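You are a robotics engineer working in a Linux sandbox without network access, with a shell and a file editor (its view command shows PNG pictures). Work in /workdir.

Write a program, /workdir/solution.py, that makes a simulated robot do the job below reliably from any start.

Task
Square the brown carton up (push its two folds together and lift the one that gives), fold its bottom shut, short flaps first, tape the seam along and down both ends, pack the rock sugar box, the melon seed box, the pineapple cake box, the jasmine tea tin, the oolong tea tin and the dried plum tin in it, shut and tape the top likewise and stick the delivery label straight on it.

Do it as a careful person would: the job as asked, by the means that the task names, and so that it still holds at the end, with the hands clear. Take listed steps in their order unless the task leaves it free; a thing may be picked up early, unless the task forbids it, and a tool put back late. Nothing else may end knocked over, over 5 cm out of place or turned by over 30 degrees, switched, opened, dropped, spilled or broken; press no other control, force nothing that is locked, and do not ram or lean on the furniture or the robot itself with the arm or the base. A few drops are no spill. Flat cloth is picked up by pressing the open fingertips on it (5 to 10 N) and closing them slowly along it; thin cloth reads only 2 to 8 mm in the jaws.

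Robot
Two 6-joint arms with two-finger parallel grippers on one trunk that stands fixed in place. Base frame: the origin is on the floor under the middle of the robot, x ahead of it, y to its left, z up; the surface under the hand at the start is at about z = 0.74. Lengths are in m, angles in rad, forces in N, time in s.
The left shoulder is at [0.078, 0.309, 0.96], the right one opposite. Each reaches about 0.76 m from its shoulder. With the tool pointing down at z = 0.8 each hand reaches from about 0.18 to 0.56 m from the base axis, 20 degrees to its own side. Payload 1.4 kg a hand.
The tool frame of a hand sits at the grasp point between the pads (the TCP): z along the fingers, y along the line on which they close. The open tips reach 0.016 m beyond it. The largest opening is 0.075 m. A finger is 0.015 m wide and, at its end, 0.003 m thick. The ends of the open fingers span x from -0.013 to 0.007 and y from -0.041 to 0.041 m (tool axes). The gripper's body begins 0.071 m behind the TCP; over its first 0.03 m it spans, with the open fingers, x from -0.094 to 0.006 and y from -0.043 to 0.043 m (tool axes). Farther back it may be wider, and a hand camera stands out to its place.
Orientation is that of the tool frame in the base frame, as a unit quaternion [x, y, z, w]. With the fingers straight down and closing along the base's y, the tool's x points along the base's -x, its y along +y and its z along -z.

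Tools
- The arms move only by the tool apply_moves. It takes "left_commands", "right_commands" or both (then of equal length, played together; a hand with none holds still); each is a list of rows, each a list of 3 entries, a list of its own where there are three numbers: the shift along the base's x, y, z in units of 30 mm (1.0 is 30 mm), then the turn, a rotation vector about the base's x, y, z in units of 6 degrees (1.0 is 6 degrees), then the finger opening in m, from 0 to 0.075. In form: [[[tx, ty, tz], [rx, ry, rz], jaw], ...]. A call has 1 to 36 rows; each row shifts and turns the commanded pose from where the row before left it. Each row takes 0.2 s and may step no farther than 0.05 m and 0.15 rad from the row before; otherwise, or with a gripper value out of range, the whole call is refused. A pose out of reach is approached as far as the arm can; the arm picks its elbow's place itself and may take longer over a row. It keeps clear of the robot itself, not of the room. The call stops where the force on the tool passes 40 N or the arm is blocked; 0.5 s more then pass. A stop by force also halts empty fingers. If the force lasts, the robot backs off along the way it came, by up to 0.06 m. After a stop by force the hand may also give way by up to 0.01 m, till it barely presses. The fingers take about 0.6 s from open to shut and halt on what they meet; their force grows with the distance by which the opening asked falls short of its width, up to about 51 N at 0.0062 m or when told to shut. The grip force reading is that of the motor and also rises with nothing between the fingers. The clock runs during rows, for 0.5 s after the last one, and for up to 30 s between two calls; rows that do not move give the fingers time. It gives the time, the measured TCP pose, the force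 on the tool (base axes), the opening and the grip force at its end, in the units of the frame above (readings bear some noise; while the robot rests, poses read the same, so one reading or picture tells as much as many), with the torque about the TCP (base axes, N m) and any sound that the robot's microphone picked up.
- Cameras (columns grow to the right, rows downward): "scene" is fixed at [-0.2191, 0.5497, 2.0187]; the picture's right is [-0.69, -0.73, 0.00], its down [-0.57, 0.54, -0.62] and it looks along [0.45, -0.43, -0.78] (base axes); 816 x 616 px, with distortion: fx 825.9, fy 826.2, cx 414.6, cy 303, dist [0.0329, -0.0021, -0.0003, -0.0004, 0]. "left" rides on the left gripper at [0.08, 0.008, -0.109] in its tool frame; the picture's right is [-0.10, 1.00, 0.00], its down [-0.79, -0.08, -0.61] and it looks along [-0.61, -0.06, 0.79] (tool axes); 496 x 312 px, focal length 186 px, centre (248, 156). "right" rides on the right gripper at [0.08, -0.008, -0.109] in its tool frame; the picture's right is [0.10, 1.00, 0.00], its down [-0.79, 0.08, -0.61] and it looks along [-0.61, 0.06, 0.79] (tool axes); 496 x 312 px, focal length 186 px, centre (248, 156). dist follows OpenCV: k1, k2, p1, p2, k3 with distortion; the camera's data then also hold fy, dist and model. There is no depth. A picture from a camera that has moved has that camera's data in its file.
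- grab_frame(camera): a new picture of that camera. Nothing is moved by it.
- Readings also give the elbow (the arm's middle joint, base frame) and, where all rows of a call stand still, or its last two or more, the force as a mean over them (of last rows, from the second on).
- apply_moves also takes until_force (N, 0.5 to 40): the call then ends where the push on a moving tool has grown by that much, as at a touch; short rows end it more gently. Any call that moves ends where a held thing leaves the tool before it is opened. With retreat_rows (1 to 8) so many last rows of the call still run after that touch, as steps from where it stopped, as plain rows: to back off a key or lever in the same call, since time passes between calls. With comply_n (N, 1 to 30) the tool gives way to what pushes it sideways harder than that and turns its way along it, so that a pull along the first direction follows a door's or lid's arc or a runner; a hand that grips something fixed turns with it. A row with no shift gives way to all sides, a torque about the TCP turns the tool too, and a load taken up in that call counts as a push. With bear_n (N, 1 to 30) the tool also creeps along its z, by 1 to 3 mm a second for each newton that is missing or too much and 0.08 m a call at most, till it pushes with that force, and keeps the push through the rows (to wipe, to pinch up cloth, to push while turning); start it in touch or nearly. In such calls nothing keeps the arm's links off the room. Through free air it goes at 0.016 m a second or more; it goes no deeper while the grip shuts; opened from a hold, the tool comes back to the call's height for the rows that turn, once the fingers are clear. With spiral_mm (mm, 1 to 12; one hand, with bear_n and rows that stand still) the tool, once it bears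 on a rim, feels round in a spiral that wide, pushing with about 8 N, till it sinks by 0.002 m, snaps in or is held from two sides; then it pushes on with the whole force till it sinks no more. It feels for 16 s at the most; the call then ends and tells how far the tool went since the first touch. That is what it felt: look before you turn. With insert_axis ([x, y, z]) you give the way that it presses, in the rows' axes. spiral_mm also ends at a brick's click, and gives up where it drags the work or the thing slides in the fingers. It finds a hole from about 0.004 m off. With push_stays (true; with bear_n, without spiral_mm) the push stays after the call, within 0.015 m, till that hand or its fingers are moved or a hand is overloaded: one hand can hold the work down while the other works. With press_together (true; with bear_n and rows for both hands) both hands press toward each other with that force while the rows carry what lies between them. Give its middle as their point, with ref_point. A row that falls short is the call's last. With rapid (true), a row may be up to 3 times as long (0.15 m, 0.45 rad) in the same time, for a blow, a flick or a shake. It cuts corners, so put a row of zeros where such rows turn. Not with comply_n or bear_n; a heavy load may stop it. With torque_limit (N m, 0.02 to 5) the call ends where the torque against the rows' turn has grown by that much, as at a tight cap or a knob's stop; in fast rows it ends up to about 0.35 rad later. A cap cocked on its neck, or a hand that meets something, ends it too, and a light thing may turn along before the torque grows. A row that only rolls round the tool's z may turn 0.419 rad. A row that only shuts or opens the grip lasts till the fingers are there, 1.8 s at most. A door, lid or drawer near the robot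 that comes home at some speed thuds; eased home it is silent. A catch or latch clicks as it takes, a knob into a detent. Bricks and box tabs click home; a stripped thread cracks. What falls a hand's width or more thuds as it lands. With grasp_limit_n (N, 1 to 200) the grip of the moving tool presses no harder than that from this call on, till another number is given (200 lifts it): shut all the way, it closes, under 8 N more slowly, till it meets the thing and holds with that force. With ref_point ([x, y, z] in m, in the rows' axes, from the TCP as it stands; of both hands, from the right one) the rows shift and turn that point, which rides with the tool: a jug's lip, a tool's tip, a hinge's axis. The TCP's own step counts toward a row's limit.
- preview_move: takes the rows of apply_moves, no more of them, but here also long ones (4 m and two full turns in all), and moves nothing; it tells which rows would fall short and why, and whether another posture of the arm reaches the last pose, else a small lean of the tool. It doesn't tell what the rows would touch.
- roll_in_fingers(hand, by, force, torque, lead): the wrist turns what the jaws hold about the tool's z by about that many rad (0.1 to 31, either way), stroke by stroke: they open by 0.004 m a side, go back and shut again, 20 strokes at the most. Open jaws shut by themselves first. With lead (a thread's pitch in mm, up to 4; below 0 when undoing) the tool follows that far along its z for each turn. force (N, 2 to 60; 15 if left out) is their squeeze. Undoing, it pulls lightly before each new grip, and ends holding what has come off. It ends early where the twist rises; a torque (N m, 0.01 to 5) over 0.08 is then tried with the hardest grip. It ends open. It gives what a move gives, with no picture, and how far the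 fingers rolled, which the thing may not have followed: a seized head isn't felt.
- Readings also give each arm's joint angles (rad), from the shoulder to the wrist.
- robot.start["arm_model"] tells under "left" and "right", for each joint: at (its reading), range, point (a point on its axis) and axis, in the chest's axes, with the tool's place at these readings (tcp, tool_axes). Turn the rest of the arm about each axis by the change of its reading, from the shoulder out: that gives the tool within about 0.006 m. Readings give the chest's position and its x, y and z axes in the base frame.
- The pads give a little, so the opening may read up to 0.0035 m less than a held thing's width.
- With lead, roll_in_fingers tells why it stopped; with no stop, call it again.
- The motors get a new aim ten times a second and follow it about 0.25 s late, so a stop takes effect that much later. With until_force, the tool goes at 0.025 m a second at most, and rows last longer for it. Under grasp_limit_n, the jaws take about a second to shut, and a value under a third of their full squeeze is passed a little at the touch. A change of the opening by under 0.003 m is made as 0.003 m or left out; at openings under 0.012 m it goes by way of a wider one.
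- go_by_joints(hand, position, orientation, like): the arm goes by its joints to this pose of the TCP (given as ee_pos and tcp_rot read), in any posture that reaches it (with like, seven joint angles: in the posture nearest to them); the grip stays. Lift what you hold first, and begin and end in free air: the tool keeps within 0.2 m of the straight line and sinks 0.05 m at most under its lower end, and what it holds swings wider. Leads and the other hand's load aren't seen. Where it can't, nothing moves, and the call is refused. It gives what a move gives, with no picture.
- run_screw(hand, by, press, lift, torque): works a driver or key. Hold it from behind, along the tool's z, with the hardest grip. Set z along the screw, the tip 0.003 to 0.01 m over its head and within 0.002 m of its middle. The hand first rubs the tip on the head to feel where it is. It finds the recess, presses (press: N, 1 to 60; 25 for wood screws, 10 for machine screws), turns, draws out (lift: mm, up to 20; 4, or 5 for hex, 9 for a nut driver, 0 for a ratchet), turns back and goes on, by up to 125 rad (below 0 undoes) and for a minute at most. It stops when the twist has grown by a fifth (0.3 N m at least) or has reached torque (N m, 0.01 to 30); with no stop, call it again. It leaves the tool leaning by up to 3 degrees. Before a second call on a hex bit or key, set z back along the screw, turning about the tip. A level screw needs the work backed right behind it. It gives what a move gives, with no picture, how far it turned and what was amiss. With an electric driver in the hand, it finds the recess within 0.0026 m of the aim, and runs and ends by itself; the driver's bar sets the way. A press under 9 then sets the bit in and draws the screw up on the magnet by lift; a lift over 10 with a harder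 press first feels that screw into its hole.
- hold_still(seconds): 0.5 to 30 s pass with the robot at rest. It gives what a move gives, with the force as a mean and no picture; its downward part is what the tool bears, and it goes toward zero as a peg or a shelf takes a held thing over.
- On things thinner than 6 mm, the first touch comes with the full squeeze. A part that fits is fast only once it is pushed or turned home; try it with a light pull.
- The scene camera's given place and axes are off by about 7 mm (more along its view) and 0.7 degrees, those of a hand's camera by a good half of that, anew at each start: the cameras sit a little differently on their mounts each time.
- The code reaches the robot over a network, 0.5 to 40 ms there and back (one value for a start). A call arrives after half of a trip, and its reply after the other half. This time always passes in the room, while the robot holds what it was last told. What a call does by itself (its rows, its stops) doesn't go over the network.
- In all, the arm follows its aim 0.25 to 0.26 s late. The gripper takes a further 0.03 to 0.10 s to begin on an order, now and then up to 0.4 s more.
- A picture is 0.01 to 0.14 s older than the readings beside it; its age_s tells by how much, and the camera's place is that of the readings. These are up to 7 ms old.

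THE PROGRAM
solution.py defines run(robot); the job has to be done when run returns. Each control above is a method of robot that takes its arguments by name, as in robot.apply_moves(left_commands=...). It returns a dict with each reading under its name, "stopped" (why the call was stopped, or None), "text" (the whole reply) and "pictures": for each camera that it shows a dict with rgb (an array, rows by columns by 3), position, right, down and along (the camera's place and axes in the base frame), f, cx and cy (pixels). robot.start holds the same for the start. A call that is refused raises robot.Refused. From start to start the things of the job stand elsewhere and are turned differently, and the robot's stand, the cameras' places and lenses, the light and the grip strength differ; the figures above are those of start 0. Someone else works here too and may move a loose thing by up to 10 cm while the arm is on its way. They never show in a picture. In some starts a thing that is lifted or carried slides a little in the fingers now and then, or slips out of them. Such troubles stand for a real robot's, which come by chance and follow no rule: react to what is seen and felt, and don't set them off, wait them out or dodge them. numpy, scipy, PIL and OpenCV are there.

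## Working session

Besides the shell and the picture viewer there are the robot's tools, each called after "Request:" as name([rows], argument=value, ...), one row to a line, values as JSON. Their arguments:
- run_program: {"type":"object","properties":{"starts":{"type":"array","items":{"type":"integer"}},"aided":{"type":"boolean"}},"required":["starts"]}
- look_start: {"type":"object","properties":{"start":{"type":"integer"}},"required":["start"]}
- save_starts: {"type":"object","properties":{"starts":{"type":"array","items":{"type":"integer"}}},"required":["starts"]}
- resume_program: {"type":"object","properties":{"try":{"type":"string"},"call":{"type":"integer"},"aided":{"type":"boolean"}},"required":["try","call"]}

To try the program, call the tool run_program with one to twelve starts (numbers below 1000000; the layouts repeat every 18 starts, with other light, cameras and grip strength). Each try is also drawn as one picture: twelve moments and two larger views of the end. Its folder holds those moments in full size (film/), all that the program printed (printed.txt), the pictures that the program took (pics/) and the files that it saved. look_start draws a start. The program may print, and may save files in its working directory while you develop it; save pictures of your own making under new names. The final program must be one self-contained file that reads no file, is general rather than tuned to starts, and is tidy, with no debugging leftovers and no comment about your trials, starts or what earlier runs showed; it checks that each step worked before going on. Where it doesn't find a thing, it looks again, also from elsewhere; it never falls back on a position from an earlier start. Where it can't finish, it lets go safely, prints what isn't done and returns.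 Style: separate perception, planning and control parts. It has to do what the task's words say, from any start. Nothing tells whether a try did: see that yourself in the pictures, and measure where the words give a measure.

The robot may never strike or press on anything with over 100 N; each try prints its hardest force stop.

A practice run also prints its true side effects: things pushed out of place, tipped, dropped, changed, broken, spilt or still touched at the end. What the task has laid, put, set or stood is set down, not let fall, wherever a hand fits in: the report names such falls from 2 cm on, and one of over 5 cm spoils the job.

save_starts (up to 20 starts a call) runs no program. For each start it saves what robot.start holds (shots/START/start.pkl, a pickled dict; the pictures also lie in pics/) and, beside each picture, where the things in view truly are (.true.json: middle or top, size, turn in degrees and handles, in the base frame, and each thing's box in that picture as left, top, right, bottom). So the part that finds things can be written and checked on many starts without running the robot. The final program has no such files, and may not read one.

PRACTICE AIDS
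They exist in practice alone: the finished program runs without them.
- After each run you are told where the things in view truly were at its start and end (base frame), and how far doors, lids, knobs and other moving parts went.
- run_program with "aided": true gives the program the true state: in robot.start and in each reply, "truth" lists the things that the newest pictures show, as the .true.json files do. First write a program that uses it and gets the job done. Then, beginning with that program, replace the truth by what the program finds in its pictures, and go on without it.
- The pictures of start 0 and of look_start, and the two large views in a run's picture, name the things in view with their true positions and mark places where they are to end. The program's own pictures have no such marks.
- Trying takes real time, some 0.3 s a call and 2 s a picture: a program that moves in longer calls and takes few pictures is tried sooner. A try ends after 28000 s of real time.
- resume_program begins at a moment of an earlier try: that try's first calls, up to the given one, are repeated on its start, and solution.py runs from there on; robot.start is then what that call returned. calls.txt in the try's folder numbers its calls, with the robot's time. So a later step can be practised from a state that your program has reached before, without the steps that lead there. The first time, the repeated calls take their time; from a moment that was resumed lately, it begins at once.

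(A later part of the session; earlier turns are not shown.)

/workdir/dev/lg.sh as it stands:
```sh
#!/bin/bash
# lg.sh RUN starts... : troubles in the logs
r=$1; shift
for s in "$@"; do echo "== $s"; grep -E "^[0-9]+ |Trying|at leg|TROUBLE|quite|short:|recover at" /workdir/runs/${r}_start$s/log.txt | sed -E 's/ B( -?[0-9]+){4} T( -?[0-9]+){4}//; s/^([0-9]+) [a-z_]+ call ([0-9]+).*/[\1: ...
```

Request:
run_program(starts=[157,158,159,160,161,162,163,164,165,166,167,168], aided=true)

```text
start 157: the program ran to its end; ended at 2029 s after 915 calls; force stops 0; side effects: none; picture: runs/140_start157/film.png
truly, at the start (base frame, m): rock sugar box middle [0.283, 0.184, 0.758], turned 61.0 degrees; brown carton inside top [0.376, -0.181, 0.818], turned -73.0 degrees; melon seed box middle [0.382, 0.164, 0.759], turned 44.0 degrees; pineapple cake box middle [0.508, 0.206, 0.755], turned -53.0 degrees; jasmine tea tin middle [0.289, 0.022, 0.76], turned -49.0 degrees; oolong tea tin middle [0.515, 0.065, 0.76], turned 126.0 degrees; dried plum tin middle [0.636, 0.137, 0.757], turned 70.0 degrees; delivery label middle [0.672, -0.091, 0.815], turned -119.0 degrees; brown carton left bottom flap middle [0.328, -0.159, 0.748], turned to 0.0 degrees (shut 90.0, open 0.0); brown carton front bottom flap middle [0.334, -0.194, 0.742], turned to 0.0 degrees (shut 90.0, open 0.0); brown carton left wall middle [0.409, -0.135, 0.748], turned to 2.0 degrees (shut 90.0, open 0.0); brown carton left top flap middle [0.49, -0.11, 0.748], turned to 0.0 degrees (shut 90.0, open 0.0); brown carton front top flap middle [0.504, -0.143, 0.742], turned to 0.0 degrees (shut 90.0, open 0.0); brown carton back bottom flap middle [0.377, -0.337, 0.751], turned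 to 0.0 degrees (shut 90.0, open 0.0); brown carton back wall middle [0.462, -0.312, 0.751], turned to 178.0 degrees (shut 90.0, open 0.0); brown carton back top flap middle [0.547, -0.286, 0.751], turned to 0.0 degrees (shut 90.0, open 0.0)
truly, at the end (base frame, m): brown carton middle [0.433, 0.008, 0.792], turned -118.0 degrees; dried plum tin middle [0.305, 0.005, 0.804], turned -43.0 degrees; delivery label middle [0.389, 0.032, 0.845], turned -27.0 degrees
truly, parts that move: brown carton left bottom flap turns from 90 (shut) to 0 (open) degrees: 0 at the start, 0 to 154.6 on the way, 89.8 at the end; brown carton front bottom flap turns from 90 (shut) to 0 (open) degrees: 0 at the start, -2.3 to 90.3 on the way, 90 at the end; brown carton left wall turns from 90 (shut) to 0 (open) degrees: 2 at the start, 2 to 95.3 on the way, 89.8 at the end; brown carton left top flap turns from 90 (shut) to 0 (open) degrees: 0 at the start, -1.5 to 155.2 on the way, 92.8 at the end; brown carton front top flap turns from 90 (shut) to 0 (open) degrees: 0 at the start, -0.8 to 90.3 on the way, 90.1 at the end; brown carton back bottom flap turns from 90 (shut) to 0 (open) degrees: 0 at the start, 0 to 90.3 on the way, 90 at the end; brown carton back wall turns from 90 (shut) to 0 (open) degrees: 178 at the start, 45 to 178 on the way, 90.2 at the end; brown carton back top flap turns from 90 (shut) to 0 (open) degrees: 0 at the start, -2.3 to 90.3 on the way, 89.9 at the end
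DONE recovered at [516]

start 158: the program ran to its end; ended at 2471 s after 1120 calls; force stops 0; side effects: tea carton front top is still touched; tp gun is still touched; picture: runs/140_start158/film.png
truly, at the start (base frame, m): brown carton middle [0.352, -0.226, 0.742], turned -92.0 degrees; rock sugar box middle [0.257, 0.132, 0.758], turned 43.0 degrees; brown carton inside top [0.308, -0.225, 0.818], turned -92.0 degrees; melon seed box middle [0.364, 0.091, 0.759], turned -55.0 degrees; pineapple cake box middle [0.57, 0.122, 0.755], turned -83.0 degrees; jasmine tea tin middle [0.325, -0.048, 0.76], turned 120.0 degrees; oolong tea tin middle [0.435, 0.001, 0.76], turned 0.0 degrees; dried plum tin middle [0.481, 0.082, 0.757], turned 122.0 degrees; delivery label middle [0.587, -0.086, 0.815], turned -90.0 degrees; brown carton left wall middle [0.354, -0.191, 0.748], turned to 2.0 degrees (shut 90.0, open 0.0); brown carton left bottom flap middle [0.269, -0.188, 0.748], turned to 0.0 degrees (shut 90.0, open 0.0); brown carton front bottom flap middle [0.264, -0.223, 0.742], turned to 0.0 degrees (shut 90.0, open 0.0); brown carton left top flap middle [0.439, -0.194, 0.748], turned to 0.0 degrees (shut 90.0, open 0.0); brown carton front top flap middle [0.441, -0.23, 0.742], turned to 0.0 degrees (shut 90.0, open 0.0); brown carton back wall middle [0.347, -0.376, 0.751], turned to 178.0 degrees (shut 90.0, open 0.0); brown carton back bottom flap middle [0.258, -0.373, 0.751], turned to 0.0 degrees (shut 90.0, open 0.0)
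truly, at the end (base frame, m): brown carton middle [0.503, -0.149, 0.792], turned -54.0 degrees; delivery label middle [0.587, -0.086, 0.815], turned -90.0 degrees; brown carton front top flap middle [0.472, -0.171, 0.843], turned to 90.0 degrees (shut 90.0, open 0.0); brown carton left top flap middle [0.398, -0.135, 0.839], turned to 89.8 degrees (shut 90.0, open 0.0); red tape gun middle [0.302, -0.024, 0.958], turned -58.0 degrees; brown carton left wall middle [0.375, -0.104, 0.792], turned to 89.5 degrees (shut 90.0, open 0.0); brown carton back top flap middle [0.411, -0.218, 0.843], turned to 90.1 degrees (shut 90.0, open 0.0); brown carton right top flap middle [0.485, -0.254, 0.839], turned to 89.7 degrees (shut 90.0, open 0.0); brown carton back wall middle [0.38, -0.24, 0.792], turned to 90.5 degrees (shut 90.0, open 0.0); label feeder middle [0.613, -0.086, 0.777], turned -90.0 degrees; brown carton right wall middle [0.507, -0.285, 0.792], turned to 89.5 degrees (shut 90.0, open 0.0); carton leaflet middle [0.718, -0.385, 0.873], turned -81.0 degrees
truly, parts that move: brown carton left wall turns from 90 (shut) to 0 (open) degrees: 2 at the start, 2 to 135 on the way, 89.5 at the end; brown carton left bottom flap turns from 90 (shut) to 0 (open) degrees: 0 at the start, 0 to 159.4 on the way, 92.5 at the end; brown carton front bottom flap turns from 90 (shut) to 0 (open) degrees: 0 at the start, -2.4 to 90.3 on the way, 90 at the end; brown carton left top flap turns from 90 (shut) to 0 (open) degrees: 0 at the start, -1 to 150 on the way, 89.8 at the end; brown carton front top flap turns from 90 (shut) to 0 (open) degrees: 0 at the start, -1.3 to 90.3 on the way, 90 at the end; brown carton back wall turns from 90 (shut) to 0 (open) degrees: 178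 at the start, 45 to 178 on the way, 90.5 at the end; brown carton back bottom flap turns from 90 (shut) to 0 (open) degrees: 0 at the start, -0.1 to 90.4 on the way, 90 at the end; brown carton back top flap turns from 90 (shut) to 0 (open) degrees: 0 at the start, -2 to 90.3 on the way, 90.1 at the end
TROUBLE in 8 a pose is out of reach | perform:2902 < manoeuvre:2928 < lay_tape:3371 < tape:3385 call 1120 recovered at [718, 799, 878, 959, 1038]

start 159: the program ran to its end; ended at 1970 s after 915 calls; force stops 0; side effects: none; picture: runs/140_start159/film.png
truly, at the start (base frame, m): brown carton middle [0.382, -0.215, 0.742], turned -75.0 degrees; rock sugar box middle [0.395, 0.12, 0.758], turned -60.0 degrees; brown carton inside top [0.339, -0.226, 0.818], turned -75.0 degrees; melon seed box middle [0.454, -0.004, 0.759], turned 178.0 degrees; pineapple cake box middle [0.618, 0.006, 0.755], turned 69.0 degrees; jasmine tea tin middle [0.359, 0.032, 0.76], turned 62.0 degrees; oolong tea tin middle [0.622, 0.103, 0.76], turned 25.0 degrees; dried plum tin middle [0.531, 0.141, 0.757], turned 54.0 degrees; delivery label middle [0.617, -0.142, 0.815], turned -89.0 degrees; brown carton left bottom flap middle [0.291, -0.202, 0.748], turned to 0.0 degrees (shut 90.0, open 0.0); brown carton front bottom flap middle [0.296, -0.237, 0.742], turned to 0.0 degrees (shut 90.0, open 0.0); brown carton left wall middle [0.373, -0.181, 0.748], turned to 2.0 degrees (shut 90.0, open 0.0); brown carton back bottom flap middle [0.335, -0.382, 0.751], turned to 0.0 degrees (shut 90.0, open 0.0); brown carton left top flap middle [0.456, -0.159, 0.748], turned to 0.0 degrees (shut 90.0, open 0.0); brown carton back wall middle [0.42, -0.36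, 0.751], turned to 178.0 degrees (shut 90.0, open 0.0); brown carton front top flap middle [0.468, -0.192, 0.742], turned to 0.0 degrees (shut 90.0, open 0.0)
truly, at the end (base frame, m): brown carton middle [0.435, 0.008, 0.792], turned -118.0 degrees; pineapple cake box middle [0.306, -0.004, 0.796], turned -41.0 degrees; oolong tea tin middle [0.37, -0.04, 0.807], turned -116.0 degrees; dried plum tin middle [0.308, 0.0, 0.764], turned -108.0 degrees; delivery label middle [0.392, 0.033, 0.845], turned -27.0 degrees; brown carton left top flap middle [0.402, 0.109, 0.838], turned to 91.5 degrees (shut 90.0, open 0.0)
truly, parts that move: brown carton left bottom flap turns from 90 (shut) to 0 (open) degrees: 0 at the start, 0 to 151.8 on the way, 89.7 at the end; brown carton front bottom flap turns from 90 (shut) to 0 (open) degrees: 0 at the start, -2.9 to 90.3 on the way, 90 at the end; brown carton left wall turns from 90 (shut) to 0 (open) degrees: 2 at the start, 2 to 135 on the way, 89.9 at the end; brown carton back bottom flap turns from 90 (shut) to 0 (open) degrees: 0 at the start, -0.3 to 90.3 on the way, 90 at the end; brown carton left top flap turns from 90 (shut) to 0 (open) degrees: 0 at the start, -1.5 to 153 on the way, 91.5 at the end; brown carton back wall turns from 90 (shut) to 0 (open) degrees: 178 at the start, 45 to 178 on the way, 90.1 at the end; brown carton front top flap turns from 90 (shut) to 0 (open) degrees: 0 at the start, -2.1 to 90.3 on the way, 90.2 at the end; brown carton back top flap turns from 90 (shut) to 0 (open) degrees: 0 at the start, -2.5 to 90.3 on the way, 89.8 at the end
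DONE recovered at [96, 195]

start 160: the program ran to its end; ended at 1790 s after 887 calls; force stops 0; side effects: tp seeds is still touched; rock sugar box was let fall 3 cm into its place; picture: runs/140_start160/film.png
truly, at the start (base frame, m): brown carton middle [0.444, -0.236, 0.742], turned -83.0 degrees; rock sugar box middle [0.477, 0.015, 0.758], turned 127.0 degrees; brown carton inside top [0.4, -0.241, 0.818], turned -83.0 degrees; melon seed box middle [0.41, -0.072, 0.759], turned -105.0 degrees; pineapple cake box middle [0.575, 0.01, 0.755], turned 156.0 degrees; jasmine tea tin middle [0.295, -0.06, 0.76], turned -51.0 degrees; oolong tea tin middle [0.276, 0.056, 0.76], turned -64.0 degrees; dried plum tin middle [0.65, -0.099, 0.757], turned -105.0 degrees; delivery label middle [0.628, -0.212, 0.815], turned -98.0 degrees; brown carton front bottom flap middle [0.356, -0.246, 0.742], turned to 0.0 degrees (shut 90.0, open 0.0); brown carton left bottom flap middle [0.356, -0.211, 0.748], turned to 0.0 degrees (shut 90.0, open 0.0); brown carton back bottom flap middle [0.373, -0.395, 0.751], turned to 0.0 degrees (shut 90.0, open 0.0); brown carton left wall middle [0.44, -0.201, 0.748], turned to 2.0 degrees (shut 90.0, open 0.0); brown carton back wall middle [0.462, -0.384, 0.751], turned to 178.0 degrees (shut 90.0, open 0.0); brown carton left top flap middle [0.525, -0.191, 0.748], turned to 0.0 degrees (shut 90.0, open 0.0); brown carton front top flap middle [0.533, -0.225, 0.742], turned to 0.0 degrees (shut 90.0, open 0.0)
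truly, at the end (base frame, m): brown carton middle [0.423, -0.191, 0.792], turned -11.0 degrees; rock sugar box middle [0.421, -0.231, 0.763], turned 79.0 degrees; brown carton inside top [0.408, -0.266, 0.748], turned -11.0 degrees; melon seed box middle [0.352, 0.105, 0.766], turned -120.0 degrees; pineapple cake box middle [0.575, 0.01, 0.755], turned 156.0 degrees; jasmine tea tin middle [0.467, -0.31, 0.767], turned 10.0 degrees; oolong tea tin middle [0.484, -0.241, 0.767], turned 28.0 degrees; dried plum tin middle [0.65, -0.099, 0.757], turned -105.0 degrees; delivery label middle [0.628, -0.212, 0.815], turned -98.0 degrees; brown carton front top flap middle [0.423, -0.191, 0.881], turned to -0.2 degrees (shut 90.0, open 0.0); brown carton front bottom flap middle [0.415, -0.228, 0.742], turned to 90.0 degrees (shut 90.0, open 0.0); brown carton left wall middle [0.298, -0.244, 0.792], turned to 89.9 degrees (shut 90.0, open 0.0); brown carton left bottom flap middle [0.336, -0.252, 0.747], turned to 91.5 degrees (shut 90.0, open 0.0); brown carton left top flap middle [0.297, -0.244, 0.877], turned to -1.0 degrees (shut 90.0, open 0.0); brown carton right bottom flap middle [0.48, -0.281, 0.745], turned to 89.7 degrees (shut 90.0, open 0.0); brown carton back bottom flap middle [0.4, -0.304, 0.742], turned to 90.0 degrees (shut 90.0, open 0.0)
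truly, parts that move: brown carton front bottom flap turns from 90 (shut) to 0 (open) degrees: 0 at the start, -2.3 to 90.4 on the way, 90 at the end; brown carton left bottom flap turns from 90 (shut) to 0 (open) degrees: 0 at the start, 0 to 157.3 on the way, 91.5 at the end; brown carton back bottom flap turns from 90 (shut) to 0 (open) degrees: 0 at the start, -0.1 to 90.3 on the way, 90 at the end; brown carton left wall turns from 90 (shut) to 0 (open) degrees: 2 at the start, 2 to 135 on the way, 89.9 at the end; brown carton back wall turns from 90 (shut) to 0 (open) degrees: 178 at the start, 45 to 178 on the way, 90.1 at the end; brown carton left top flap turns from 90 (shut) to 0 (open) degrees: 0 at the start, -1 to 0 on the way, -1 at the end; brown carton front top flap turns from 90 (shut) to 0 (open) degrees: 0 at the start, -1.6 to 0.9 on the way, -0.2 at the end; brown carton back top flap turns from 90 (shut) to 0 (open) degrees: 0 at the start, -1.4 to 1.7 on the way, -1.4 at the end
TROUBLE in 6 the right hand is not where it should be | perform:2909 < carry:3141 < make_carry:3188 < pack:3424 call 887 recovered at [493, 564, 615, 648, 672, 708, 743, 776, 849]

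start 161: the program ran to its end; ended at 1988 s after 954 calls; force stops 0; side effects: none; picture: runs/140_start161/film.png
truly, at the start (base frame, m): brown carton middle [0.437, -0.151, 0.742], turned -93.0 degrees; rock sugar box middle [0.574, 0.239, 0.758], turned 177.0 degrees; brown carton inside top [0.392, -0.149, 0.818], turned -93.0 degrees; melon seed box middle [0.525, 0.013, 0.759], turned 143.0 degrees; pineapple cake box middle [0.418, 0.005, 0.755], turned 82.0 degrees; jasmine tea tin middle [0.275, 0.031, 0.76], turned 61.0 degrees; oolong tea tin middle [0.649, 0.185, 0.76], turned 34.0 degrees; dried plum tin middle [0.502, 0.15, 0.757], turned 132.0 degrees; delivery label middle [0.629, -0.04, 0.815], turned -90.0 degrees; brown carton left bottom flap middle [0.354, -0.112, 0.748], turned to 0.0 degrees (shut 90.0, open 0.0); brown carton front bottom flap middle [0.348, -0.147, 0.742], turned to 0.0 degrees (shut 90.0, open 0.0); brown carton left wall middle [0.438, -0.116, 0.748], turned to 2.0 degrees (shut 90.0, open 0.0); brown carton back bottom flap middle [0.341, -0.297, 0.751], turned to 0.0 degrees (shut 90.0, open 0.0); brown carton back wall middle [0.43, -0.301, 0.751], turned to 178.0 degrees (shut 90.0, open 0.0); brown carton left top flap middle [0.523, -0.12, 0.748], turned to 0.0 degrees (shut 90.0, open 0.0); brown carton front top flap middle [0.526, -0.155, 0.742], turned to 0.0 degrees (shut 90.0, open 0.0)
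truly, at the end (base frame, m): brown carton middle [0.42, 0.056, 0.792], turned -111.0 degrees; delivery label middle [0.377, 0.079, 0.845], turned -22.0 degrees; red tape gun middle [0.432, -0.499, 0.769], turned 5.0 degrees; brown carton left top flap middle [0.375, 0.154, 0.838], turned to 91.0 degrees (shut 90.0, open 0.0); brown carton left wall middle [0.39, 0.189, 0.792], turned to 90.6 degrees (shut 90.0, open 0.0); brown carton back top flap middle [0.313, 0.1, 0.843], turned to 89.9 degrees (shut 90.0, open 0.0)
truly, parts that move: brown carton left bottom flap turns from 90 (shut) to 0 (open) degrees: 0 at the start, 0 to 153 on the way, 89.7 at the end; brown carton front bottom flap turns from 90 (shut) to 0 (open) degrees: 0 at the start, -3.2 to 90.4 on the way, 90 at the end; brown carton left wall turns from 90 (shut) to 0 (open) degrees: 2 at the start, 2 to 100.6 on the way, 90.6 at the end; brown carton back bottom flap turns from 90 (shut) to 0 (open) degrees: 0 at the start, 0 to 90.3 on the way, 90 at the end; brown carton back wall turns from 90 (shut) to 0 (open) degrees: 178 at the start, 45 to 178 on the way, 89.4 at the end; brown carton left top flap turns from 90 (shut) to 0 (open) degrees: 0 at the start, -1.5 to 152.1 on the way, 91 at the end; brown carton front top flap turns from 90 (shut) to 0 (open) degrees: 0 at the start, -1.4 to 90.3 on the way, 90.2 at the end; brown carton back top flap turns from 90 (shut) to 0 (open) degrees: 0 at the start, -2.5 to 90.3 on the way, 89.9 at the end
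DONE recovered at [185, 846]

start 162: the program ran to its end; ended at 1940 s after 874 calls; force stops 0; side effects: none; picture: runs/140_start162/film.png
truly, at the start (base frame, m): brown carton middle [0.411, -0.158, 0.742], turned -86.0 degrees; rock sugar box middle [0.603, 0.145, 0.758], turned 8.0 degrees; brown carton inside top [0.366, -0.162, 0.818], turned -86.0 degrees; melon seed box middle [0.45, 0.15, 0.759], turned 157.0 degrees; pineapple cake box middle [0.66, -0.007, 0.755], turned -118.0 degrees; jasmine tea tin middle [0.34, 0.171, 0.76], turned -101.0 degrees; oolong tea tin middle [0.47, 0.046, 0.76], turned 104.0 degrees; dried plum tin middle [0.544, 0.015, 0.757], turned -81.0 degrees; delivery label middle [0.629, -0.14, 0.815], turned -90.0 degrees; brown carton left bottom flap middle [0.324, -0.13, 0.748], turned to 0.0 degrees (shut 90.0, open 0.0); brown carton front bottom flap middle [0.322, -0.165, 0.742], turned to 0.0 degrees (shut 90.0, open 0.0); brown carton left wall middle [0.408, -0.123, 0.748], turned to 2.0 degrees (shut 90.0, open 0.0); brown carton back bottom flap middle [0.333, -0.314, 0.751], turned to 0.0 degrees (shut 90.0, open 0.0); brown carton back wall middle [0.422, -0.308, 0.751], turned to 178.0 degrees (shut 90.0, open 0.0); brown carton left top flap middle [0.493, -0.117, 0.748], turned to 0.0 degrees (shut 90.0, open 0.0); brown carton front top flap middle [0.5, -0.152, 0.742], turned to 0.0 degrees (shut 90.0, open 0.0)
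truly, at the end (base frame, m): brown carton middle [0.449, 0.004, 0.792], turned -118.0 degrees; pineapple cake box middle [0.321, -0.01, 0.802], turned 141.0 degrees; delivery label middle [0.41, 0.026, 0.845], turned -28.0 degrees
truly, parts that move: brown carton left bottom flap turns from 90 (shut) to 0 (open) degrees: 0 at the start, 0 to 157.8 on the way, 91.6 at the end; brown carton front bottom flap turns from 90 (shut) to 0 (open) degrees: 0 at the start, -3.3 to 90.4 on the way, 90 at the end; brown carton left wall turns from 90 (shut) to 0 (open) degrees: 2 at the start, 2 to 135 on the way, 89.9 at the end; brown carton back bottom flap turns from 90 (shut) to 0 (open) degrees: 0 at the start, 0 to 90.4 on the way, 90 at the end; brown carton back wall turns from 90 (shut) to 0 (open) degrees: 178 at the start, 45 to 178 on the way, 90.1 at the end; brown carton left top flap turns from 90 (shut) to 0 (open) degrees: 0 at the start, -1.5 to 153.1 on the way, 91.4 at the end; brown carton front top flap turns from 90 (shut) to 0 (open) degrees: 0 at the start, -2.8 to 90.3 on the way, 90.2 at the end; brown carton back top flap turns from 90 (shut) to 0 (open) degrees: 0 at the start, -2.7 to 90.3 on the way, 89.9 at the end
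DONE recovered at []

start 163: the program ran to its end; ended at 2030 s after 929 calls; force stops 0; side effects: none; picture: runs/140_start163/film.png
truly, at the start (base frame, m): brown carton middle [0.411, -0.159, 0.742], turned -114.0 degrees; rock sugar box middle [0.599, 0.136, 0.758], turned -101.0 degrees; brown carton inside top [0.371, -0.141, 0.818], turned -114.0 degrees; melon seed box middle [0.479, 0.181, 0.759], turned 26.0 degrees; pineapple cake box middle [0.694, 0.06, 0.755], turned 163.0 degrees; jasmine tea tin middle [0.327, 0.125, 0.76], turned 53.0 degrees; oolong tea tin middle [0.43, 0.081, 0.76], turned -174.0 degrees; dried plum tin middle [0.57, 0.036, 0.757], turned 80.0 degrees; delivery label middle [0.633, -0.087, 0.815], turned -98.0 degrees; brown carton back bottom flap middle [0.269, -0.26, 0.751], turned to 0.0 degrees (shut 90.0, open 0.0); brown carton back wall middle [0.351, -0.296, 0.751], turned to 178.0 degrees (shut 90.0, open 0.0); brown carton front bottom flap middle [0.33, -0.123, 0.742], turned to 0.0 degrees (shut 90.0, open 0.0); brown carton left bottom flap middle [0.348, -0.093, 0.748], turned to 0.0 degrees (shut 90.0, open 0.0); brown carton left wall middle [0.426, -0.127, 0.748], turned to 2.0 degrees (shut 90.0, open 0.0); brown carton back top flap middle [0.432, -0.332, 0.751], turned to 0.0 degrees (shut 90.0, open 0.0); brown carton front top flap middle [0.493, -0.195, 0.742], turned to 0.0 degrees (shut 90.0, open 0.0)
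truly, at the end (base frame, m): brown carton middle [0.43, 0.022, 0.792], turned -120.0 degrees; pineapple cake box middle [0.304, 0.015, 0.802], turned -41.0 degrees; delivery label middle [0.396, 0.054, 0.845], turned -30.0 degrees; brown carton left top flap middle [0.4, 0.124, 0.836], turned to 94.7 degrees (shut 90.0, open 0.0)
truly, parts that move: brown carton back bottom flap turns from 90 (shut) to 0 (open) degrees: 0 at the start, -0.2 to 90.3 on the way, 90 at the end; brown carton back wall turns from 90 (shut) to 0 (open) degrees: 178 at the start, 45 to 178 on the way, 90.2 at the end; brown carton front bottom flap turns from 90 (shut) to 0 (open) degrees: 0 at the start, -2.4 to 90.3 on the way, 90 at the end; brown carton left bottom flap turns from 90 (shut) to 0 (open) degrees: 0 at the start, 0 to 158.6 on the way, 91.6 at the end; brown carton left wall turns from 90 (shut) to 0 (open) degrees: 2 at the start, 2 to 135 on the way, 89.8 at the end; brown carton back top flap turns from 90 (shut) to 0 (open) degrees: 0 at the start, -1.8 to 90.3 on the way, 89.9 at the end; brown carton front top flap turns from 90 (shut) to 0 (open) degrees: 0 at the start, -1.4 to 90.3 on the way, 90.2 at the end; brown carton left top flap turns from 90 (shut) to 0 (open) degrees: 0 at the start, -0.2 to 157.8 on the way, 94.7 at the end
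DONE recovered at [97]

start 164: the program ran to its end; ended at 1951 s after 930 calls; force stops 0; side effects: none; picture: runs/140_start164/film.png
truly, at the start (base frame, m): brown carton middle [0.414, -0.255, 0.742], turned -70.0 degrees; rock sugar box middle [0.398, 0.015, 0.758], turned 84.0 degrees; brown carton inside top [0.372, -0.271, 0.818], turned -70.0 degrees; melon seed box middle [0.569, -0.056, 0.759], turned -124.0 degrees; pineapple cake box middle [0.7, -0.083, 0.755], turned -158.0 degrees; jasmine tea tin middle [0.486, 0.099, 0.76], turned -179.0 degrees; oolong tea tin middle [0.661, 0.047, 0.76], turned 134.0 degrees; dried plum tin middle [0.457, -0.059, 0.757], turned 82.0 degrees; delivery label middle [0.649, -0.212, 0.815], turned -95.0 degrees; brown carton left bottom flap middle [0.322, -0.252, 0.748], turned to 0.0 degrees (shut 90.0, open 0.0); brown carton front bottom flap middle [0.331, -0.286, 0.742], turned to 0.0 degrees (shut 90.0, open 0.0); brown carton left wall middle [0.402, -0.223, 0.748], turned to 2.0 degrees (shut 90.0, open 0.0); brown carton back bottom flap middle [0.383, -0.427, 0.751], turned to 0.0 degrees (shut 90.0, open 0.0); brown carton back wall middle [0.466, -0.396, 0.751], turned to 178.0 degrees (shut 90.0, open 0.0); brown carton left top flap middle [0.482, -0.193, 0.748], turned to 0.0 degrees (shut 90.0, open 0.0); brown carton front top flap middle [0.497, -0.225, 0.742], turned to 0.0 degrees (shut 90.0, open 0.0)
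truly, at the end (base frame, m): brown carton middle [0.462, -0.023, 0.792], turned -117.0 degrees; brown carton inside top [0.394, 0.012, 0.748], turned -117.0 degrees; melon seed box middle [0.36, 0.018, 0.764], turned -28.0 degrees; pineapple cake box middle [0.335, -0.039, 0.798], turned 142.0 degrees; oolong tea tin middle [0.405, -0.069, 0.807], turned 19.0 degrees; delivery label middle [0.427, 0.004, 0.845], turned -27.0 degrees
truly, parts that move: brown carton left bottom flap turns from 90 (shut) to 0 (open) degrees: 0 at the start, 0 to 152.7 on the way, 89.7 at the end; brown carton front bottom flap turns from 90 (shut) to 0 (open) degrees: 0 at the start, -2.7 to 90.3 on the way, 90 at the end; brown carton left wall turns from 90 (shut) to 0 (open) degrees: 2 at the start, 2 to 135 on the way, 90.4 at the end; brown carton back bottom flap turns from 90 (shut) to 0 (open) degrees: 0 at the start, -0.1 to 90.4 on the way, 90 at the end; brown carton back wall turns from 90 (shut) to 0 (open) degrees: 178 at the start, 45 to 178 on the way, 89.6 at the end; brown carton left top flap turns from 90 (shut) to 0 (open) degrees: 0 at the start, -1.4 to 155.9 on the way, 92.8 at the end; brown carton front top flap turns from 90 (shut) to 0 (open) degrees: 0 at the start, -1.5 to 90.3 on the way, 90.2 at the end; brown carton back top flap turns from 90 (shut) to 0 (open) degrees: 0 at the start, -2.3 to 90.3 on the way, 89.9 at the end
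DONE recovered at [621]

start 165: the program ran to its end; ended at 2151 s after 986 calls; force stops 0; side effects: none; picture: runs/140_start165/film.png
truly, at the start (base frame, m): brown carton middle [0.397, -0.243, 0.742], turned -83.0 degrees; rock sugar box middle [0.328, 0.072, 0.758], turned -166.0 degrees; brown carton inside top [0.353, -0.249, 0.818], turned -83.0 degrees; melon seed box middle [0.606, 0.113, 0.759], turned 10.0 degrees; pineapple cake box middle [0.278, 0.156, 0.755], turned 96.0 degrees; jasmine tea tin middle [0.472, 0.11, 0.76], turned -86.0 degrees; oolong tea tin middle [0.4, -0.057, 0.76], turned 161.0 degrees; dried plum tin middle [0.507, 0.021, 0.757], turned -114.0 degrees; delivery label middle [0.669, -0.084, 0.815], turned -70.0 degrees; brown carton left bottom flap middle [0.308, -0.219, 0.748], turned to 0.0 degrees (shut 90.0, open 0.0); brown carton front bottom flap middle [0.309, -0.254, 0.742], turned to 0.0 degrees (shut 90.0, open 0.0); brown carton left wall middle [0.392, -0.209, 0.748], turned to 2.0 degrees (shut 90.0, open 0.0); brown carton back bottom flap middle [0.327, -0.403, 0.751], turned to 0.0 degrees (shut 90.0, open 0.0); brown carton back wall middle [0.415, -0.392, 0.751], turned to 178.0 degrees (shut 90.0, open 0.0); brown carton left top flap middle [0.477, -0.198, 0.748], turned to 0.0 degrees (shut 90.0, open 0.0); brown carton front top flap middle [0.485, -0.233, 0.742], turned to 0.0 degrees (shut 90.0, open 0.0)
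truly, at the end (base frame, m): brown carton middle [0.511, -0.08, 0.792], turned -50.0 degrees; delivery label middle [0.669, -0.084, 0.815], turned -70.0 degrees
truly, parts that move: brown carton left bottom flap turns from 90 (shut) to 0 (open) degrees: 0 at the start, 0 to 158.9 on the way, 92.1 at the end; brown carton front bottom flap turns from 90 (shut) to 0 (open) degrees: 0 at the start, -2.5 to 90.3 on the way, 90 at the end; brown carton left wall turns from 90 (shut) to 0 (open) degrees: 2 at the start, 2 to 135 on the way, 89.9 at the end; brown carton back bottom flap turns from 90 (shut) to 0 (open) degrees: 0 at the start, 0 to 90.3 on the way, 90 at the end; brown carton back wall turns from 90 (shut) to 0 (open) degrees: 178 at the start, 45 to 178 on the way, 90.1 at the end; brown carton left top flap turns from 90 (shut) to 0 (open) degrees: 0 at the start, -1.4 to 152.6 on the way, 91.4 at the end; brown carton front top flap turns from 90 (shut) to 0 (open) degrees: 0 at the start, -0.8 to 90.3 on the way, 90.3 at the end; brown carton back top flap turns from 90 (shut) to 0 (open) degrees: 0 at the start, -2.4 to 90.3 on the way, 90.1 at the end
TROUBLE in 8 no way to right the tape gun | gun_righting:2263 < right_gun:3307 < take_gun:3327 < tape:3384 call 986 recovered at [100, 816, 823, 849, 863, 877, 891, 923, 937, 951, 965]

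start 166: the program ran to its end; ended at 2025 s after 943 calls; force stops 0; side effects: none; picture: runs/140_start166/film.png
truly, at the start (base frame, m): brown carton middle [0.473, -0.29, 0.742], turned -68.0 degrees; rock sugar box middle [0.53, -0.104, 0.758], turned 82.0 degrees; brown carton inside top [0.432, -0.307, 0.818], turned -68.0 degrees; melon seed box middle [0.686, -0.004, 0.759], turned -68.0 degrees; pineapple cake box middle [0.425, 0.086, 0.755], turned -134.0 degrees; jasmine tea tin middle [0.319, 0.011, 0.76], turned -159.0 degrees; oolong tea tin middle [0.546, -0.012, 0.76], turned 4.0 degrees; dried plum tin middle [0.396, -0.085, 0.757], turned -101.0 degrees; delivery label middle [0.657, -0.183, 0.815], turned -69.0 degrees; brown carton left bottom flap middle [0.381, -0.289, 0.748], turned to 0.0 degrees (shut 90.0, open 0.0); brown carton front bottom flap middle [0.391, -0.323, 0.742], turned to 0.0 degrees (shut 90.0, open 0.0); brown carton left wall middle [0.46, -0.258, 0.748], turned to 2.0 degrees (shut 90.0, open 0.0); brown carton left top flap middle [0.539, -0.226, 0.748], turned to 0.0 degrees (shut 90.0, open 0.0); brown carton back bottom flap middle [0.447, -0.463, 0.751], turned to 0.0 degrees (shut 90.0, open 0.0); brown carton front top flap middle [0.556, -0.257, 0.742], turned to 0.0 degrees (shut 90.0, open 0.0); brown carton back wall middle [0.529, -0.43, 0.751], turned to 178.0 degrees (shut 90.0, open 0.0)
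truly, at the end (base frame, m): brown carton middle [0.464, -0.02, 0.792], turned -116.0 degrees; delivery label middle [0.425, -0.001, 0.845], turned -26.0 degrees
truly, parts that move: brown carton left bottom flap turns from 90 (shut) to 0 (open) degrees: 0 at the start, 0 to 156.5 on the way, 90.4 at the end; brown carton front bottom flap turns from 90 (shut) to 0 (open) degrees: 0 at the start, -2.1 to 90.4 on the way, 90 at the end; brown carton left wall turns from 90 (shut) to 0 (open) degrees: 2 at the start, 2 to 135 on the way, 89.9 at the end; brown carton left top flap turns from 90 (shut) to 0 (open) degrees: 0 at the start, -0.9 to 155.3 on the way, 92.9 at the end; brown carton back bottom flap turns from 90 (shut) to 0 (open) degrees: 0 at the start, -0.1 to 90.4 on the way, 90 at the end; brown carton front top flap turns from 90 (shut) to 0 (open) degrees: 0 at the start, -1.7 to 90.3 on the way, 90.1 at the end; brown carton back wall turns from 90 (shut) to 0 (open) degrees: 178 at the start, 45 to 178 on the way, 90.1 at the end; brown carton back top flap turns from 90 (shut) to 0 (open) degrees: 0 at the start, -1.9 to 90.3 on the way, 89.9 at the end
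DONE recovered at [833]

start 167: the program ran to its end; ended at 1853 s after 899 calls; force stops 0; side effects: none; picture: runs/140_start167/film.png
truly, at the start (base frame, m): brown carton middle [0.442, -0.226, 0.742], turned -98.0 degrees; rock sugar box middle [0.34, 0.131, 0.758], turned 131.0 degrees; brown carton inside top [0.398, -0.22, 0.818], turned -98.0 degrees; melon seed box middle [0.671, 0.105, 0.759], turned 12.0 degrees; pineapple cake box middle [0.577, -0.005, 0.755], turned -168.0 degrees; jasmine tea tin middle [0.458, 0.103, 0.76], turned -96.0 degrees; oolong tea tin middle [0.459, -0.027, 0.76], turned 47.0 degrees; dried plum tin middle [0.367, 0.01, 0.757], turned -178.0 degrees; delivery label middle [0.679, -0.152, 0.815], turned -82.0 degrees; brown carton front bottom flap middle [0.354, -0.214, 0.742], turned to 0.0 degrees (shut 90.0, open 0.0); brown carton left bottom flap middle [0.363, -0.18, 0.748], turned to 0.0 degrees (shut 90.0, open 0.0); brown carton back bottom flap middle [0.333, -0.362, 0.751], turned to 0.0 degrees (shut 90.0, open 0.0); brown carton left wall middle [0.447, -0.191, 0.748], turned to 2.0 degrees (shut 90.0, open 0.0); brown carton back wall middle [0.421, -0.375, 0.751], turned to 178.0 degrees (shut 90.0, open 0.0); brown carton left top flap middle [0.531, -0.203, 0.748], turned to 0.0 degrees (shut 90.0, open 0.0); brown carton front top flap middle [0.53, -0.239, 0.742], turned to 0.0 degrees (shut 90.0, open 0.0)
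truly, at the end (base frame, m): brown carton middle [0.465, -0.027, 0.792], turned -117.0 degrees; pineapple cake box middle [0.339, -0.038, 0.802], turned 142.0 degrees; delivery label middle [0.423, -0.003, 0.845], turned -27.0 degrees
truly, parts that move: brown carton front bottom flap turns from 90 (shut) to 0 (open) degrees: 0 at the start, -2.6 to 90.4 on the way, 90 at the end; brown carton left bottom flap turns from 90 (shut) to 0 (open) degrees: 0 at the start, 0 to 152.4 on the way, 89.7 at the end; brown carton back bottom flap turns from 90 (shut) to 0 (open) degrees: 0 at the start, -0.3 to 90.3 on the way, 90 at the end; brown carton left wall turns from 90 (shut) to 0 (open) degrees: 2 at the start, 2 to 135 on the way, 91.4 at the end; brown carton back wall turns from 90 (shut) to 0 (open) degrees: 178 at the start, 45 to 178 on the way, 88.6 at the end; brown carton left top flap turns from 90 (shut) to 0 (open) degrees: 0 at the start, -1.3 to 154.8 on the way, 92.7 at the end; brown carton front top flap turns from 90 (shut) to 0 (open) degrees: 0 at the start, -1.8 to 90.3 on the way, 90.1 at the end; brown carton back top flap turns from 90 (shut) to 0 (open) degrees: 0 at the start, -2.4 to 90.3 on the way, 90 at the end
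DONE recovered at []

start 168: the program ran to its end; ended at 2085 s after 972 calls; force stops 0; side effects: none; picture: runs/140_start168/film.png
truly, at the start (base frame, m): brown carton middle [0.45, -0.204, 0.742], turned -71.0 degrees; rock sugar box middle [0.365, 0.137, 0.758], turned -10.0 degrees; brown carton inside top [0.408, -0.219, 0.818], turned -71.0 degrees; melon seed box middle [0.485, 0.147, 0.759], turned 136.0 degrees; pineapple cake box middle [0.649, 0.107, 0.755], turned -103.0 degrees; jasmine tea tin middle [0.415, 0.01, 0.76], turned 158.0 degrees; oolong tea tin middle [0.76, 0.069, 0.76], turned -36.0 degrees; dried plum tin middle [0.538, -0.003, 0.757], turned 33.0 degrees; delivery label middle [0.656, -0.058, 0.815], turned -97.0 degrees; brown carton left bottom flap middle [0.358, -0.198, 0.748], turned to 0.0 degrees (shut 90.0, open 0.0); brown carton front bottom flap middle [0.366, -0.233, 0.742], turned to 0.0 degrees (shut 90.0, open 0.0); brown carton left wall middle [0.439, -0.171, 0.748], turned to 2.0 degrees (shut 90.0, open 0.0); brown carton back bottom flap middle [0.414, -0.375, 0.751], turned to 0.0 degrees (shut 90.0, open 0.0); brown carton left top flap middle [0.519, -0.144, 0.748], turned to 0.0 degrees (shut 90.0, open 0.0); brown carton front top flap middle [0.534, -0.176, 0.742], turned to 0.0 degrees (shut 90.0, open 0.0); brown carton back wall middle [0.498, -0.346, 0.751], turned to 178.0 degrees (shut 90.0, open 0.0)
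truly, at the end (base frame, m): brown carton middle [0.449, 0.039, 0.792], turned -117.0 degrees; oolong tea tin middle [0.322, 0.028, 0.803], turned -148.0 degrees; delivery label middle [0.407, 0.062, 0.845], turned -27.0 degrees; brown carton left top flap middle [0.415, 0.14, 0.838], turned to 92.3 degrees (shut 90.0, open 0.0); brown carton back top flap middle [0.346, 0.092, 0.843], turned to 89.9 degrees (shut 90.0, open 0.0)
truly, parts that move: brown carton left bottom flap turns from 90 (shut) to 0 (open) degrees: 0 at the start, 0 to 155.2 on the way, 89.8 at the end; brown carton front bottom flap turns from 90 (shut) to 0 (open) degrees: 0 at the start, -2.5 to 90.4 on the way, 90 at the end; brown carton left wall turns from 90 (shut) to 0 (open) degrees: 2 at the start, 2 to 135 on the way, 89.7 at the end; brown carton back bottom flap turns from 90 (shut) to 0 (open) degrees: 0 at the start, 0 to 90.3 on the way, 90 at the end; brown carton left top flap turns from 90 (shut) to 0 (open) degrees: 0 at the start, -0.8 to 154.4 on the way, 92.3 at the end; brown carton front top flap turns from 90 (shut) to 0 (open) degrees: 0 at the start, -1.6 to 90.3 on the way, 90.1 at the end; brown carton back wall turns from 90 (shut) to 0 (open) degrees: 178 at the start, 45 to 178 on the way, 90.3 at the end; brown carton back top flap turns from 90 (shut) to 0 (open) degrees: 0 at the start, -2.4 to 90.3 on the way, 89.9 at the end
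DONE recovered at [773]
```

```bash
cd /workdir; dev/lg.sh 140 158 160 165 161 166 168 | cut -c1-1300; echo; sed -n '/^7 fold/,$p' runs/140_start158/log.txt | cut -c1-330 | sed -n 1,34p
```

```text
== 158
[0:67] [1:147] [2:172] [3:217] [4:330] [5:371] [6:564] [7:616]  short: ['left hand out of reach, approached as far as the arm can: row 17 (row 17: the arm would meet the other arm; short by 0.011 m and 0.035 rad)']  at leg 12 of 18 [ 503 -149 792] y-54 t90 sh90 [-4. 8. -2.] 0.0 a pose is out of reach. (rec 718)  at leg 12 of 18 [ 503 -149 792] y-54 t90 sh90 [ 1. 12. -3.] 0.0 (rec 799)  at leg 12 of 18 [ 503 -149 792] y-54 t90 sh90 [-1. 12. -0.] 0.0 (rec 878)  at leg 12 of 18 [ 503 -149 792] y-54 t90 sh90 [ 1. 10. -3.] 0.0 (rec 959)  at leg 12 of 18 [ 503 -149 792] y-54 t90 sh90 [ 2. 11. -3.] 0.0 (rec 1038)  at leg 12 of 18 [ 503 -149 792] y-54 t90 sh90 [ 0. 12. -2.] 0.0 TROUBLE in 8 a pose is out of reach | perform:2902 < manoeuvre:2928 < lay_tape:3371 < tape:3385 call 1120 
== 160
[0:67] [1:190] [2:218] [3:258] [4:398] [5:441]  at leg 0 of 1 [ 429 -120 792] y-12 t90 sh90 [ 3. -0. -1.] 0.0229 stopped in row 7 (right hand): the held thing left the tool. (rec 493)  at leg 3 of 5 [ 429 -120 792] y-12 t90 sh90 [1. 1. 2.] 0.0337 stopped in row 1 (right hand): the held thing left the tool. (rec 564)  at leg 4 of 5 [ 429 -120 792] y-12 t90 sh90 [ 2. 1. 25.] 0.0503 the right hand is not where it should be. (rec 615)  at leg 4 of 5 [ 429 -120 792] y-12 t90 sh90 [ 1. -2. 28.] 0.0496 (rec 648)  at leg 0 of 1 [ 429 -120 792] y-12 t90 sh90 [ 1. -2. 2.] 0.02 (rec 672)  at leg 4 of 5 [ 429 -120 792] y-12 t90 sh90 [ 2. -0. 26.] 0.0496 (rec 708)  at leg 4 of 5 [ 429 -120 792] y-12 t90 sh90 [ 1. 0. 29.] 0.05 (rec 743)  at leg 4 of 5 [ 429 -120 792] y-12 t90 sh90 [ 1. 1. 27.] 0.05 (rec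 776)  at leg 4 of 5 [ 423 -191 792] y-11 t90 sh90 [-1. -2. 24.] 0.0492 (rec 849)  at leg 4 of 5 [ 423 -191 792] y-11 t90 sh90 [ 2. 0. 25.] 0.0503 TROUBLE in 6 the right hand is not where it should be | perform:2909 < carry:3141 < make_carry:3188 < pack:3424 call 887 
== 165
[0:67]  at leg 0 of 3 [ 397 -243 742] y-83 t0 sh2 [-0. -1. 2.] 0.0281 stopped in row 4 (left hand): the held thing left the tool. (rec 100) [1:174] [2:200] [3:243] [4:392] [5:446] [6:658] [7:713]  at leg 14 of 18 [511 -80 792] y-50 t90 sh90 [-5. 7. -9.] [ 21. -29. 26.] 0.0 0.0219 the right hand is not where it should be. (rec 816)  at leg 0 of 3 [511 -80 792] y-50 t90 sh90 [175. 249. 217.] 0.0 stopped in row 36 (right hand): the held thing left the tool. (rec 823) no way to right the tape gun. (rec 849) (rec 863) (rec 877) (rec 891) (rec 923) (rec 937) (rec 951) (rec 965) TROUBLE in 8 no way to right the tape gun | gun_righting:2263 < right_gun:3307 < take_gun:3327 < tape:3384 call 986 
== 161
[0:67] [1:148] [2:175]  at leg 8 of 13 [ 303 -144 866] y-94 t90 sh100 [ 9. -33. 28.] 0.0 the right hand is not where it should be. (rec 185) [3:243] [4:383] [5:439] [6:659] [7:713] the seam is not taped. (rec 846) [8:866] [9:883] [10:950] [11:954] 
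== 166
[0:67] [1:210] [2:237] [3:280] [4:439] [5:480] [6:659] [7:713]  at leg 0 of 3 [ 514 -102 792] y-50 t90 sh90 [117. 113. 62.] 0.0 stopped in row 18 (right hand): the held thing left the tool. (rec 833) [8:873] [9:876] [10:939] [11:943] 
== 168
[0:67] [1:148] [2:163] [3:204] [4:341] [5:381]  short: ['left hand out of reach, approached as far as the arm can: row 1 (row 1: the arm is stretched; short by 0.01 m and 0.017 rad)'] [6:635] [7:690]  at leg 0 of 18 [523 -82 792] y-46 t90 sh90 [ -49. -253. -135.] 0.0 stopped in row 13 (right hand): the held thing left the tool. (rec 773) [8:884] [9:902] [10:968] [11:972] 

7 fold_short_flaps call 616 cpu 3 [ 469 -102  792] y-86 t90 sh90 B 93 90 90 90 T 90 49 0 -0
   3 [ 534 -165  793] y-55 t90 sh90 B 93 90 90 90 T 90 49 0 4 r e[-3 -1  8] F[3 0 0]
   saw [ 406 -252  793] y-55 sh90 88 49 0 0 | true [ 534 -165  792] y-55 t90 sh90 B 93 90 90 90 T 90 49 0 1
   5 [ 534 -165  792] y-55 t90 sh90 B 93 90 90 90 T 90 83 -0 1 r e[-3 -6  7] F[ 1  0 -2]
   6 [ 534 -165  792] y-55 t90 sh90 B 93 90 90 90 T 90 83 -0 1 l e[-1  3  5] F[ 1 -2 -4]
   7 [ 535 -166  792] y-55 t90 sh90 B 93 90 90 90 T 90 83 9 1 l e[0 2 5] F[ 2 -3 -4]
   8 [ 535 -166  792] y-55 t90 sh90 B 93 90 90 90 T 90 83 19 1 l e[-2  1  4] F[ 1 -2 -4]
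   9 [ 535 -166  792] y-55 t90 sh90 B 93 90 90 90 T 90 84 33 1 l e[-2  1  5] F[ 1 -3 -3]
   10 [ 536 -166  792] y-55 t90 sh90 B 93 90 90 90 T 90 86 48 1 l e[-3 -1  3] F[ 1  0 -4]
   11 [ 536 -166  792] y-55 t90 sh90 B 93 90 90 90 T 90 88 64 1 l e[-3 -1  2] F[ 0  1 -4]
   12 [ 535 -165  792] y-56 t90 sh90 B 93 90 90 90 T 90 89 79 1 l e[-3 -1  0] F[ 0  1 -3]
   13 [ 536 -167  792] y-55 t90 sh90 B 93 90 90 90 T 90 87 50 1 l e[-1 -1  4] F[ 0  1 -3]
   15 [ 536 -167  792] y-55 t90 sh90 B 93 90 90 90 T 90 86 44 1 l e[-2 -1  2] F[0 0 0]
   saw [ 408 -254  793] y-56 sh90 87 77 0 42 | true [ 536 -167  792] y-55 t90 sh90 B 93 90 90 90 T 90 86 44 1
   4 [ 534 -167  792] y-55 t90 sh90 B 93 90 90 90 T 90 86 44 0 l e[-3  2  4] F[ 2 -2 -4]
   5 [ 534 -167  793] y-55 t90 sh90 B 93 90 90 90 T 90 86 44 10 l e[-2  2  5] F[ 2 -2 -4]
   6 [ 535 -168  793] y-55 t90 sh90 B 93 90 90 90 T 90 86 44 20 l e[-1  3  3] F[ 2 -2 -4]
   7 [ 535 -168  792] y-55 t90 sh90 B 93 90 90 90 T 90 86 44 34 l e[0 3 3] F[ 1 -1 -2]
   8 [ 535 -167  792] y-55 t90 sh90 B 93 90 90 90 T 90 87 44 49 l e[0 3 3] F[ 0  0 -2]
   9 [ 535 -167  792] y-55 t90 sh90 B 93 90 90 90 T 90 87 44 64 l e[1 3 1] F[-1 -1 -3]
   10 [ 535 -167  792] y-55 t90 sh90 B 93 90 90 90 T 90 87 44 80 l e[ 1  4 -2] F[ 0  0 -3]
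   11 [ 536 -169  792] y-55 t90 sh90 B 93 90 90 90 T 90 87 44 51 l e[1 2 2] F[ 1 -2 -2]
   13 [ 536 -169  792] y-55 t90 sh90 B 93 90 90 90 T 90 87 44 45 l e[-1  0  2] F[0 1 1]
   saw [ 407 -258  793] y-56 sh91 96 89 44 42 | true [ 536 -169  792] y-55 t90 sh90 B 93 90 90 90 T 90 87 44 45
   3 [ 504 -149  792] y-53 t90 sh90 B 93 90 90 90 T 90 87 44 45 l e[ 5 -4 19] F[ 0 -4 -1] r e[-3  1  3] F[-4  7 -1]
   saw [ 377 -241  793] y-54 sh91 94 85 44 45 | true [ 503 -149  792] y-54 t90 sh90 B 93 90 90 90 T 90 87 44 45
   3 [ 503 -149  792] y-54 t90 sh90 B 93 90 90 90 T 90 87 44 45 r e[-2 -4  0] F[ 0 -1  1]
   4 [ 503 -149  792] y-54 t90 sh90 B 93 90 90 90 T 90 90 86 86 l e[-5  6 -2] F[-1  1 -9]
   5 [ 503 -149  792] y-54 t90 sh90 B 93 90 90 90 T 90 90 90 90 l e[-5  6 -5] F[  0   1 -11] r e[-3 -4  2] F[ 1 -1  0]
   7 [ 503 -149  792] y-54 t90 sh90 B 93 90 90 90 T 90 90 90 90 r e[-1 -6 -3] F[-1  1 -7]
   10 [ 503 -149  792] y-54 t90 sh90 B 92 90 90 90 T 90 90 90 90 r e[ 0 -8 -4] F[ 1  1 -3]
   short: ['left hand out of reach, approached as far as the arm can: row 17 (row 17: the arm would meet the other arm; short by 0.011 m and 0.035 rad)']
   short: ['left hand out of reach, approached as far as the arm can: row 3 (row 3: the arm would meet the other arm; short by 0.013 m and 0.035 rad)']
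   at leg 12 of 18 [ 503 -149  792] y-54 t90 sh90 B 92 90 90 90 T 90 90 90 90 [-4.  8. -2.] 0.0
```

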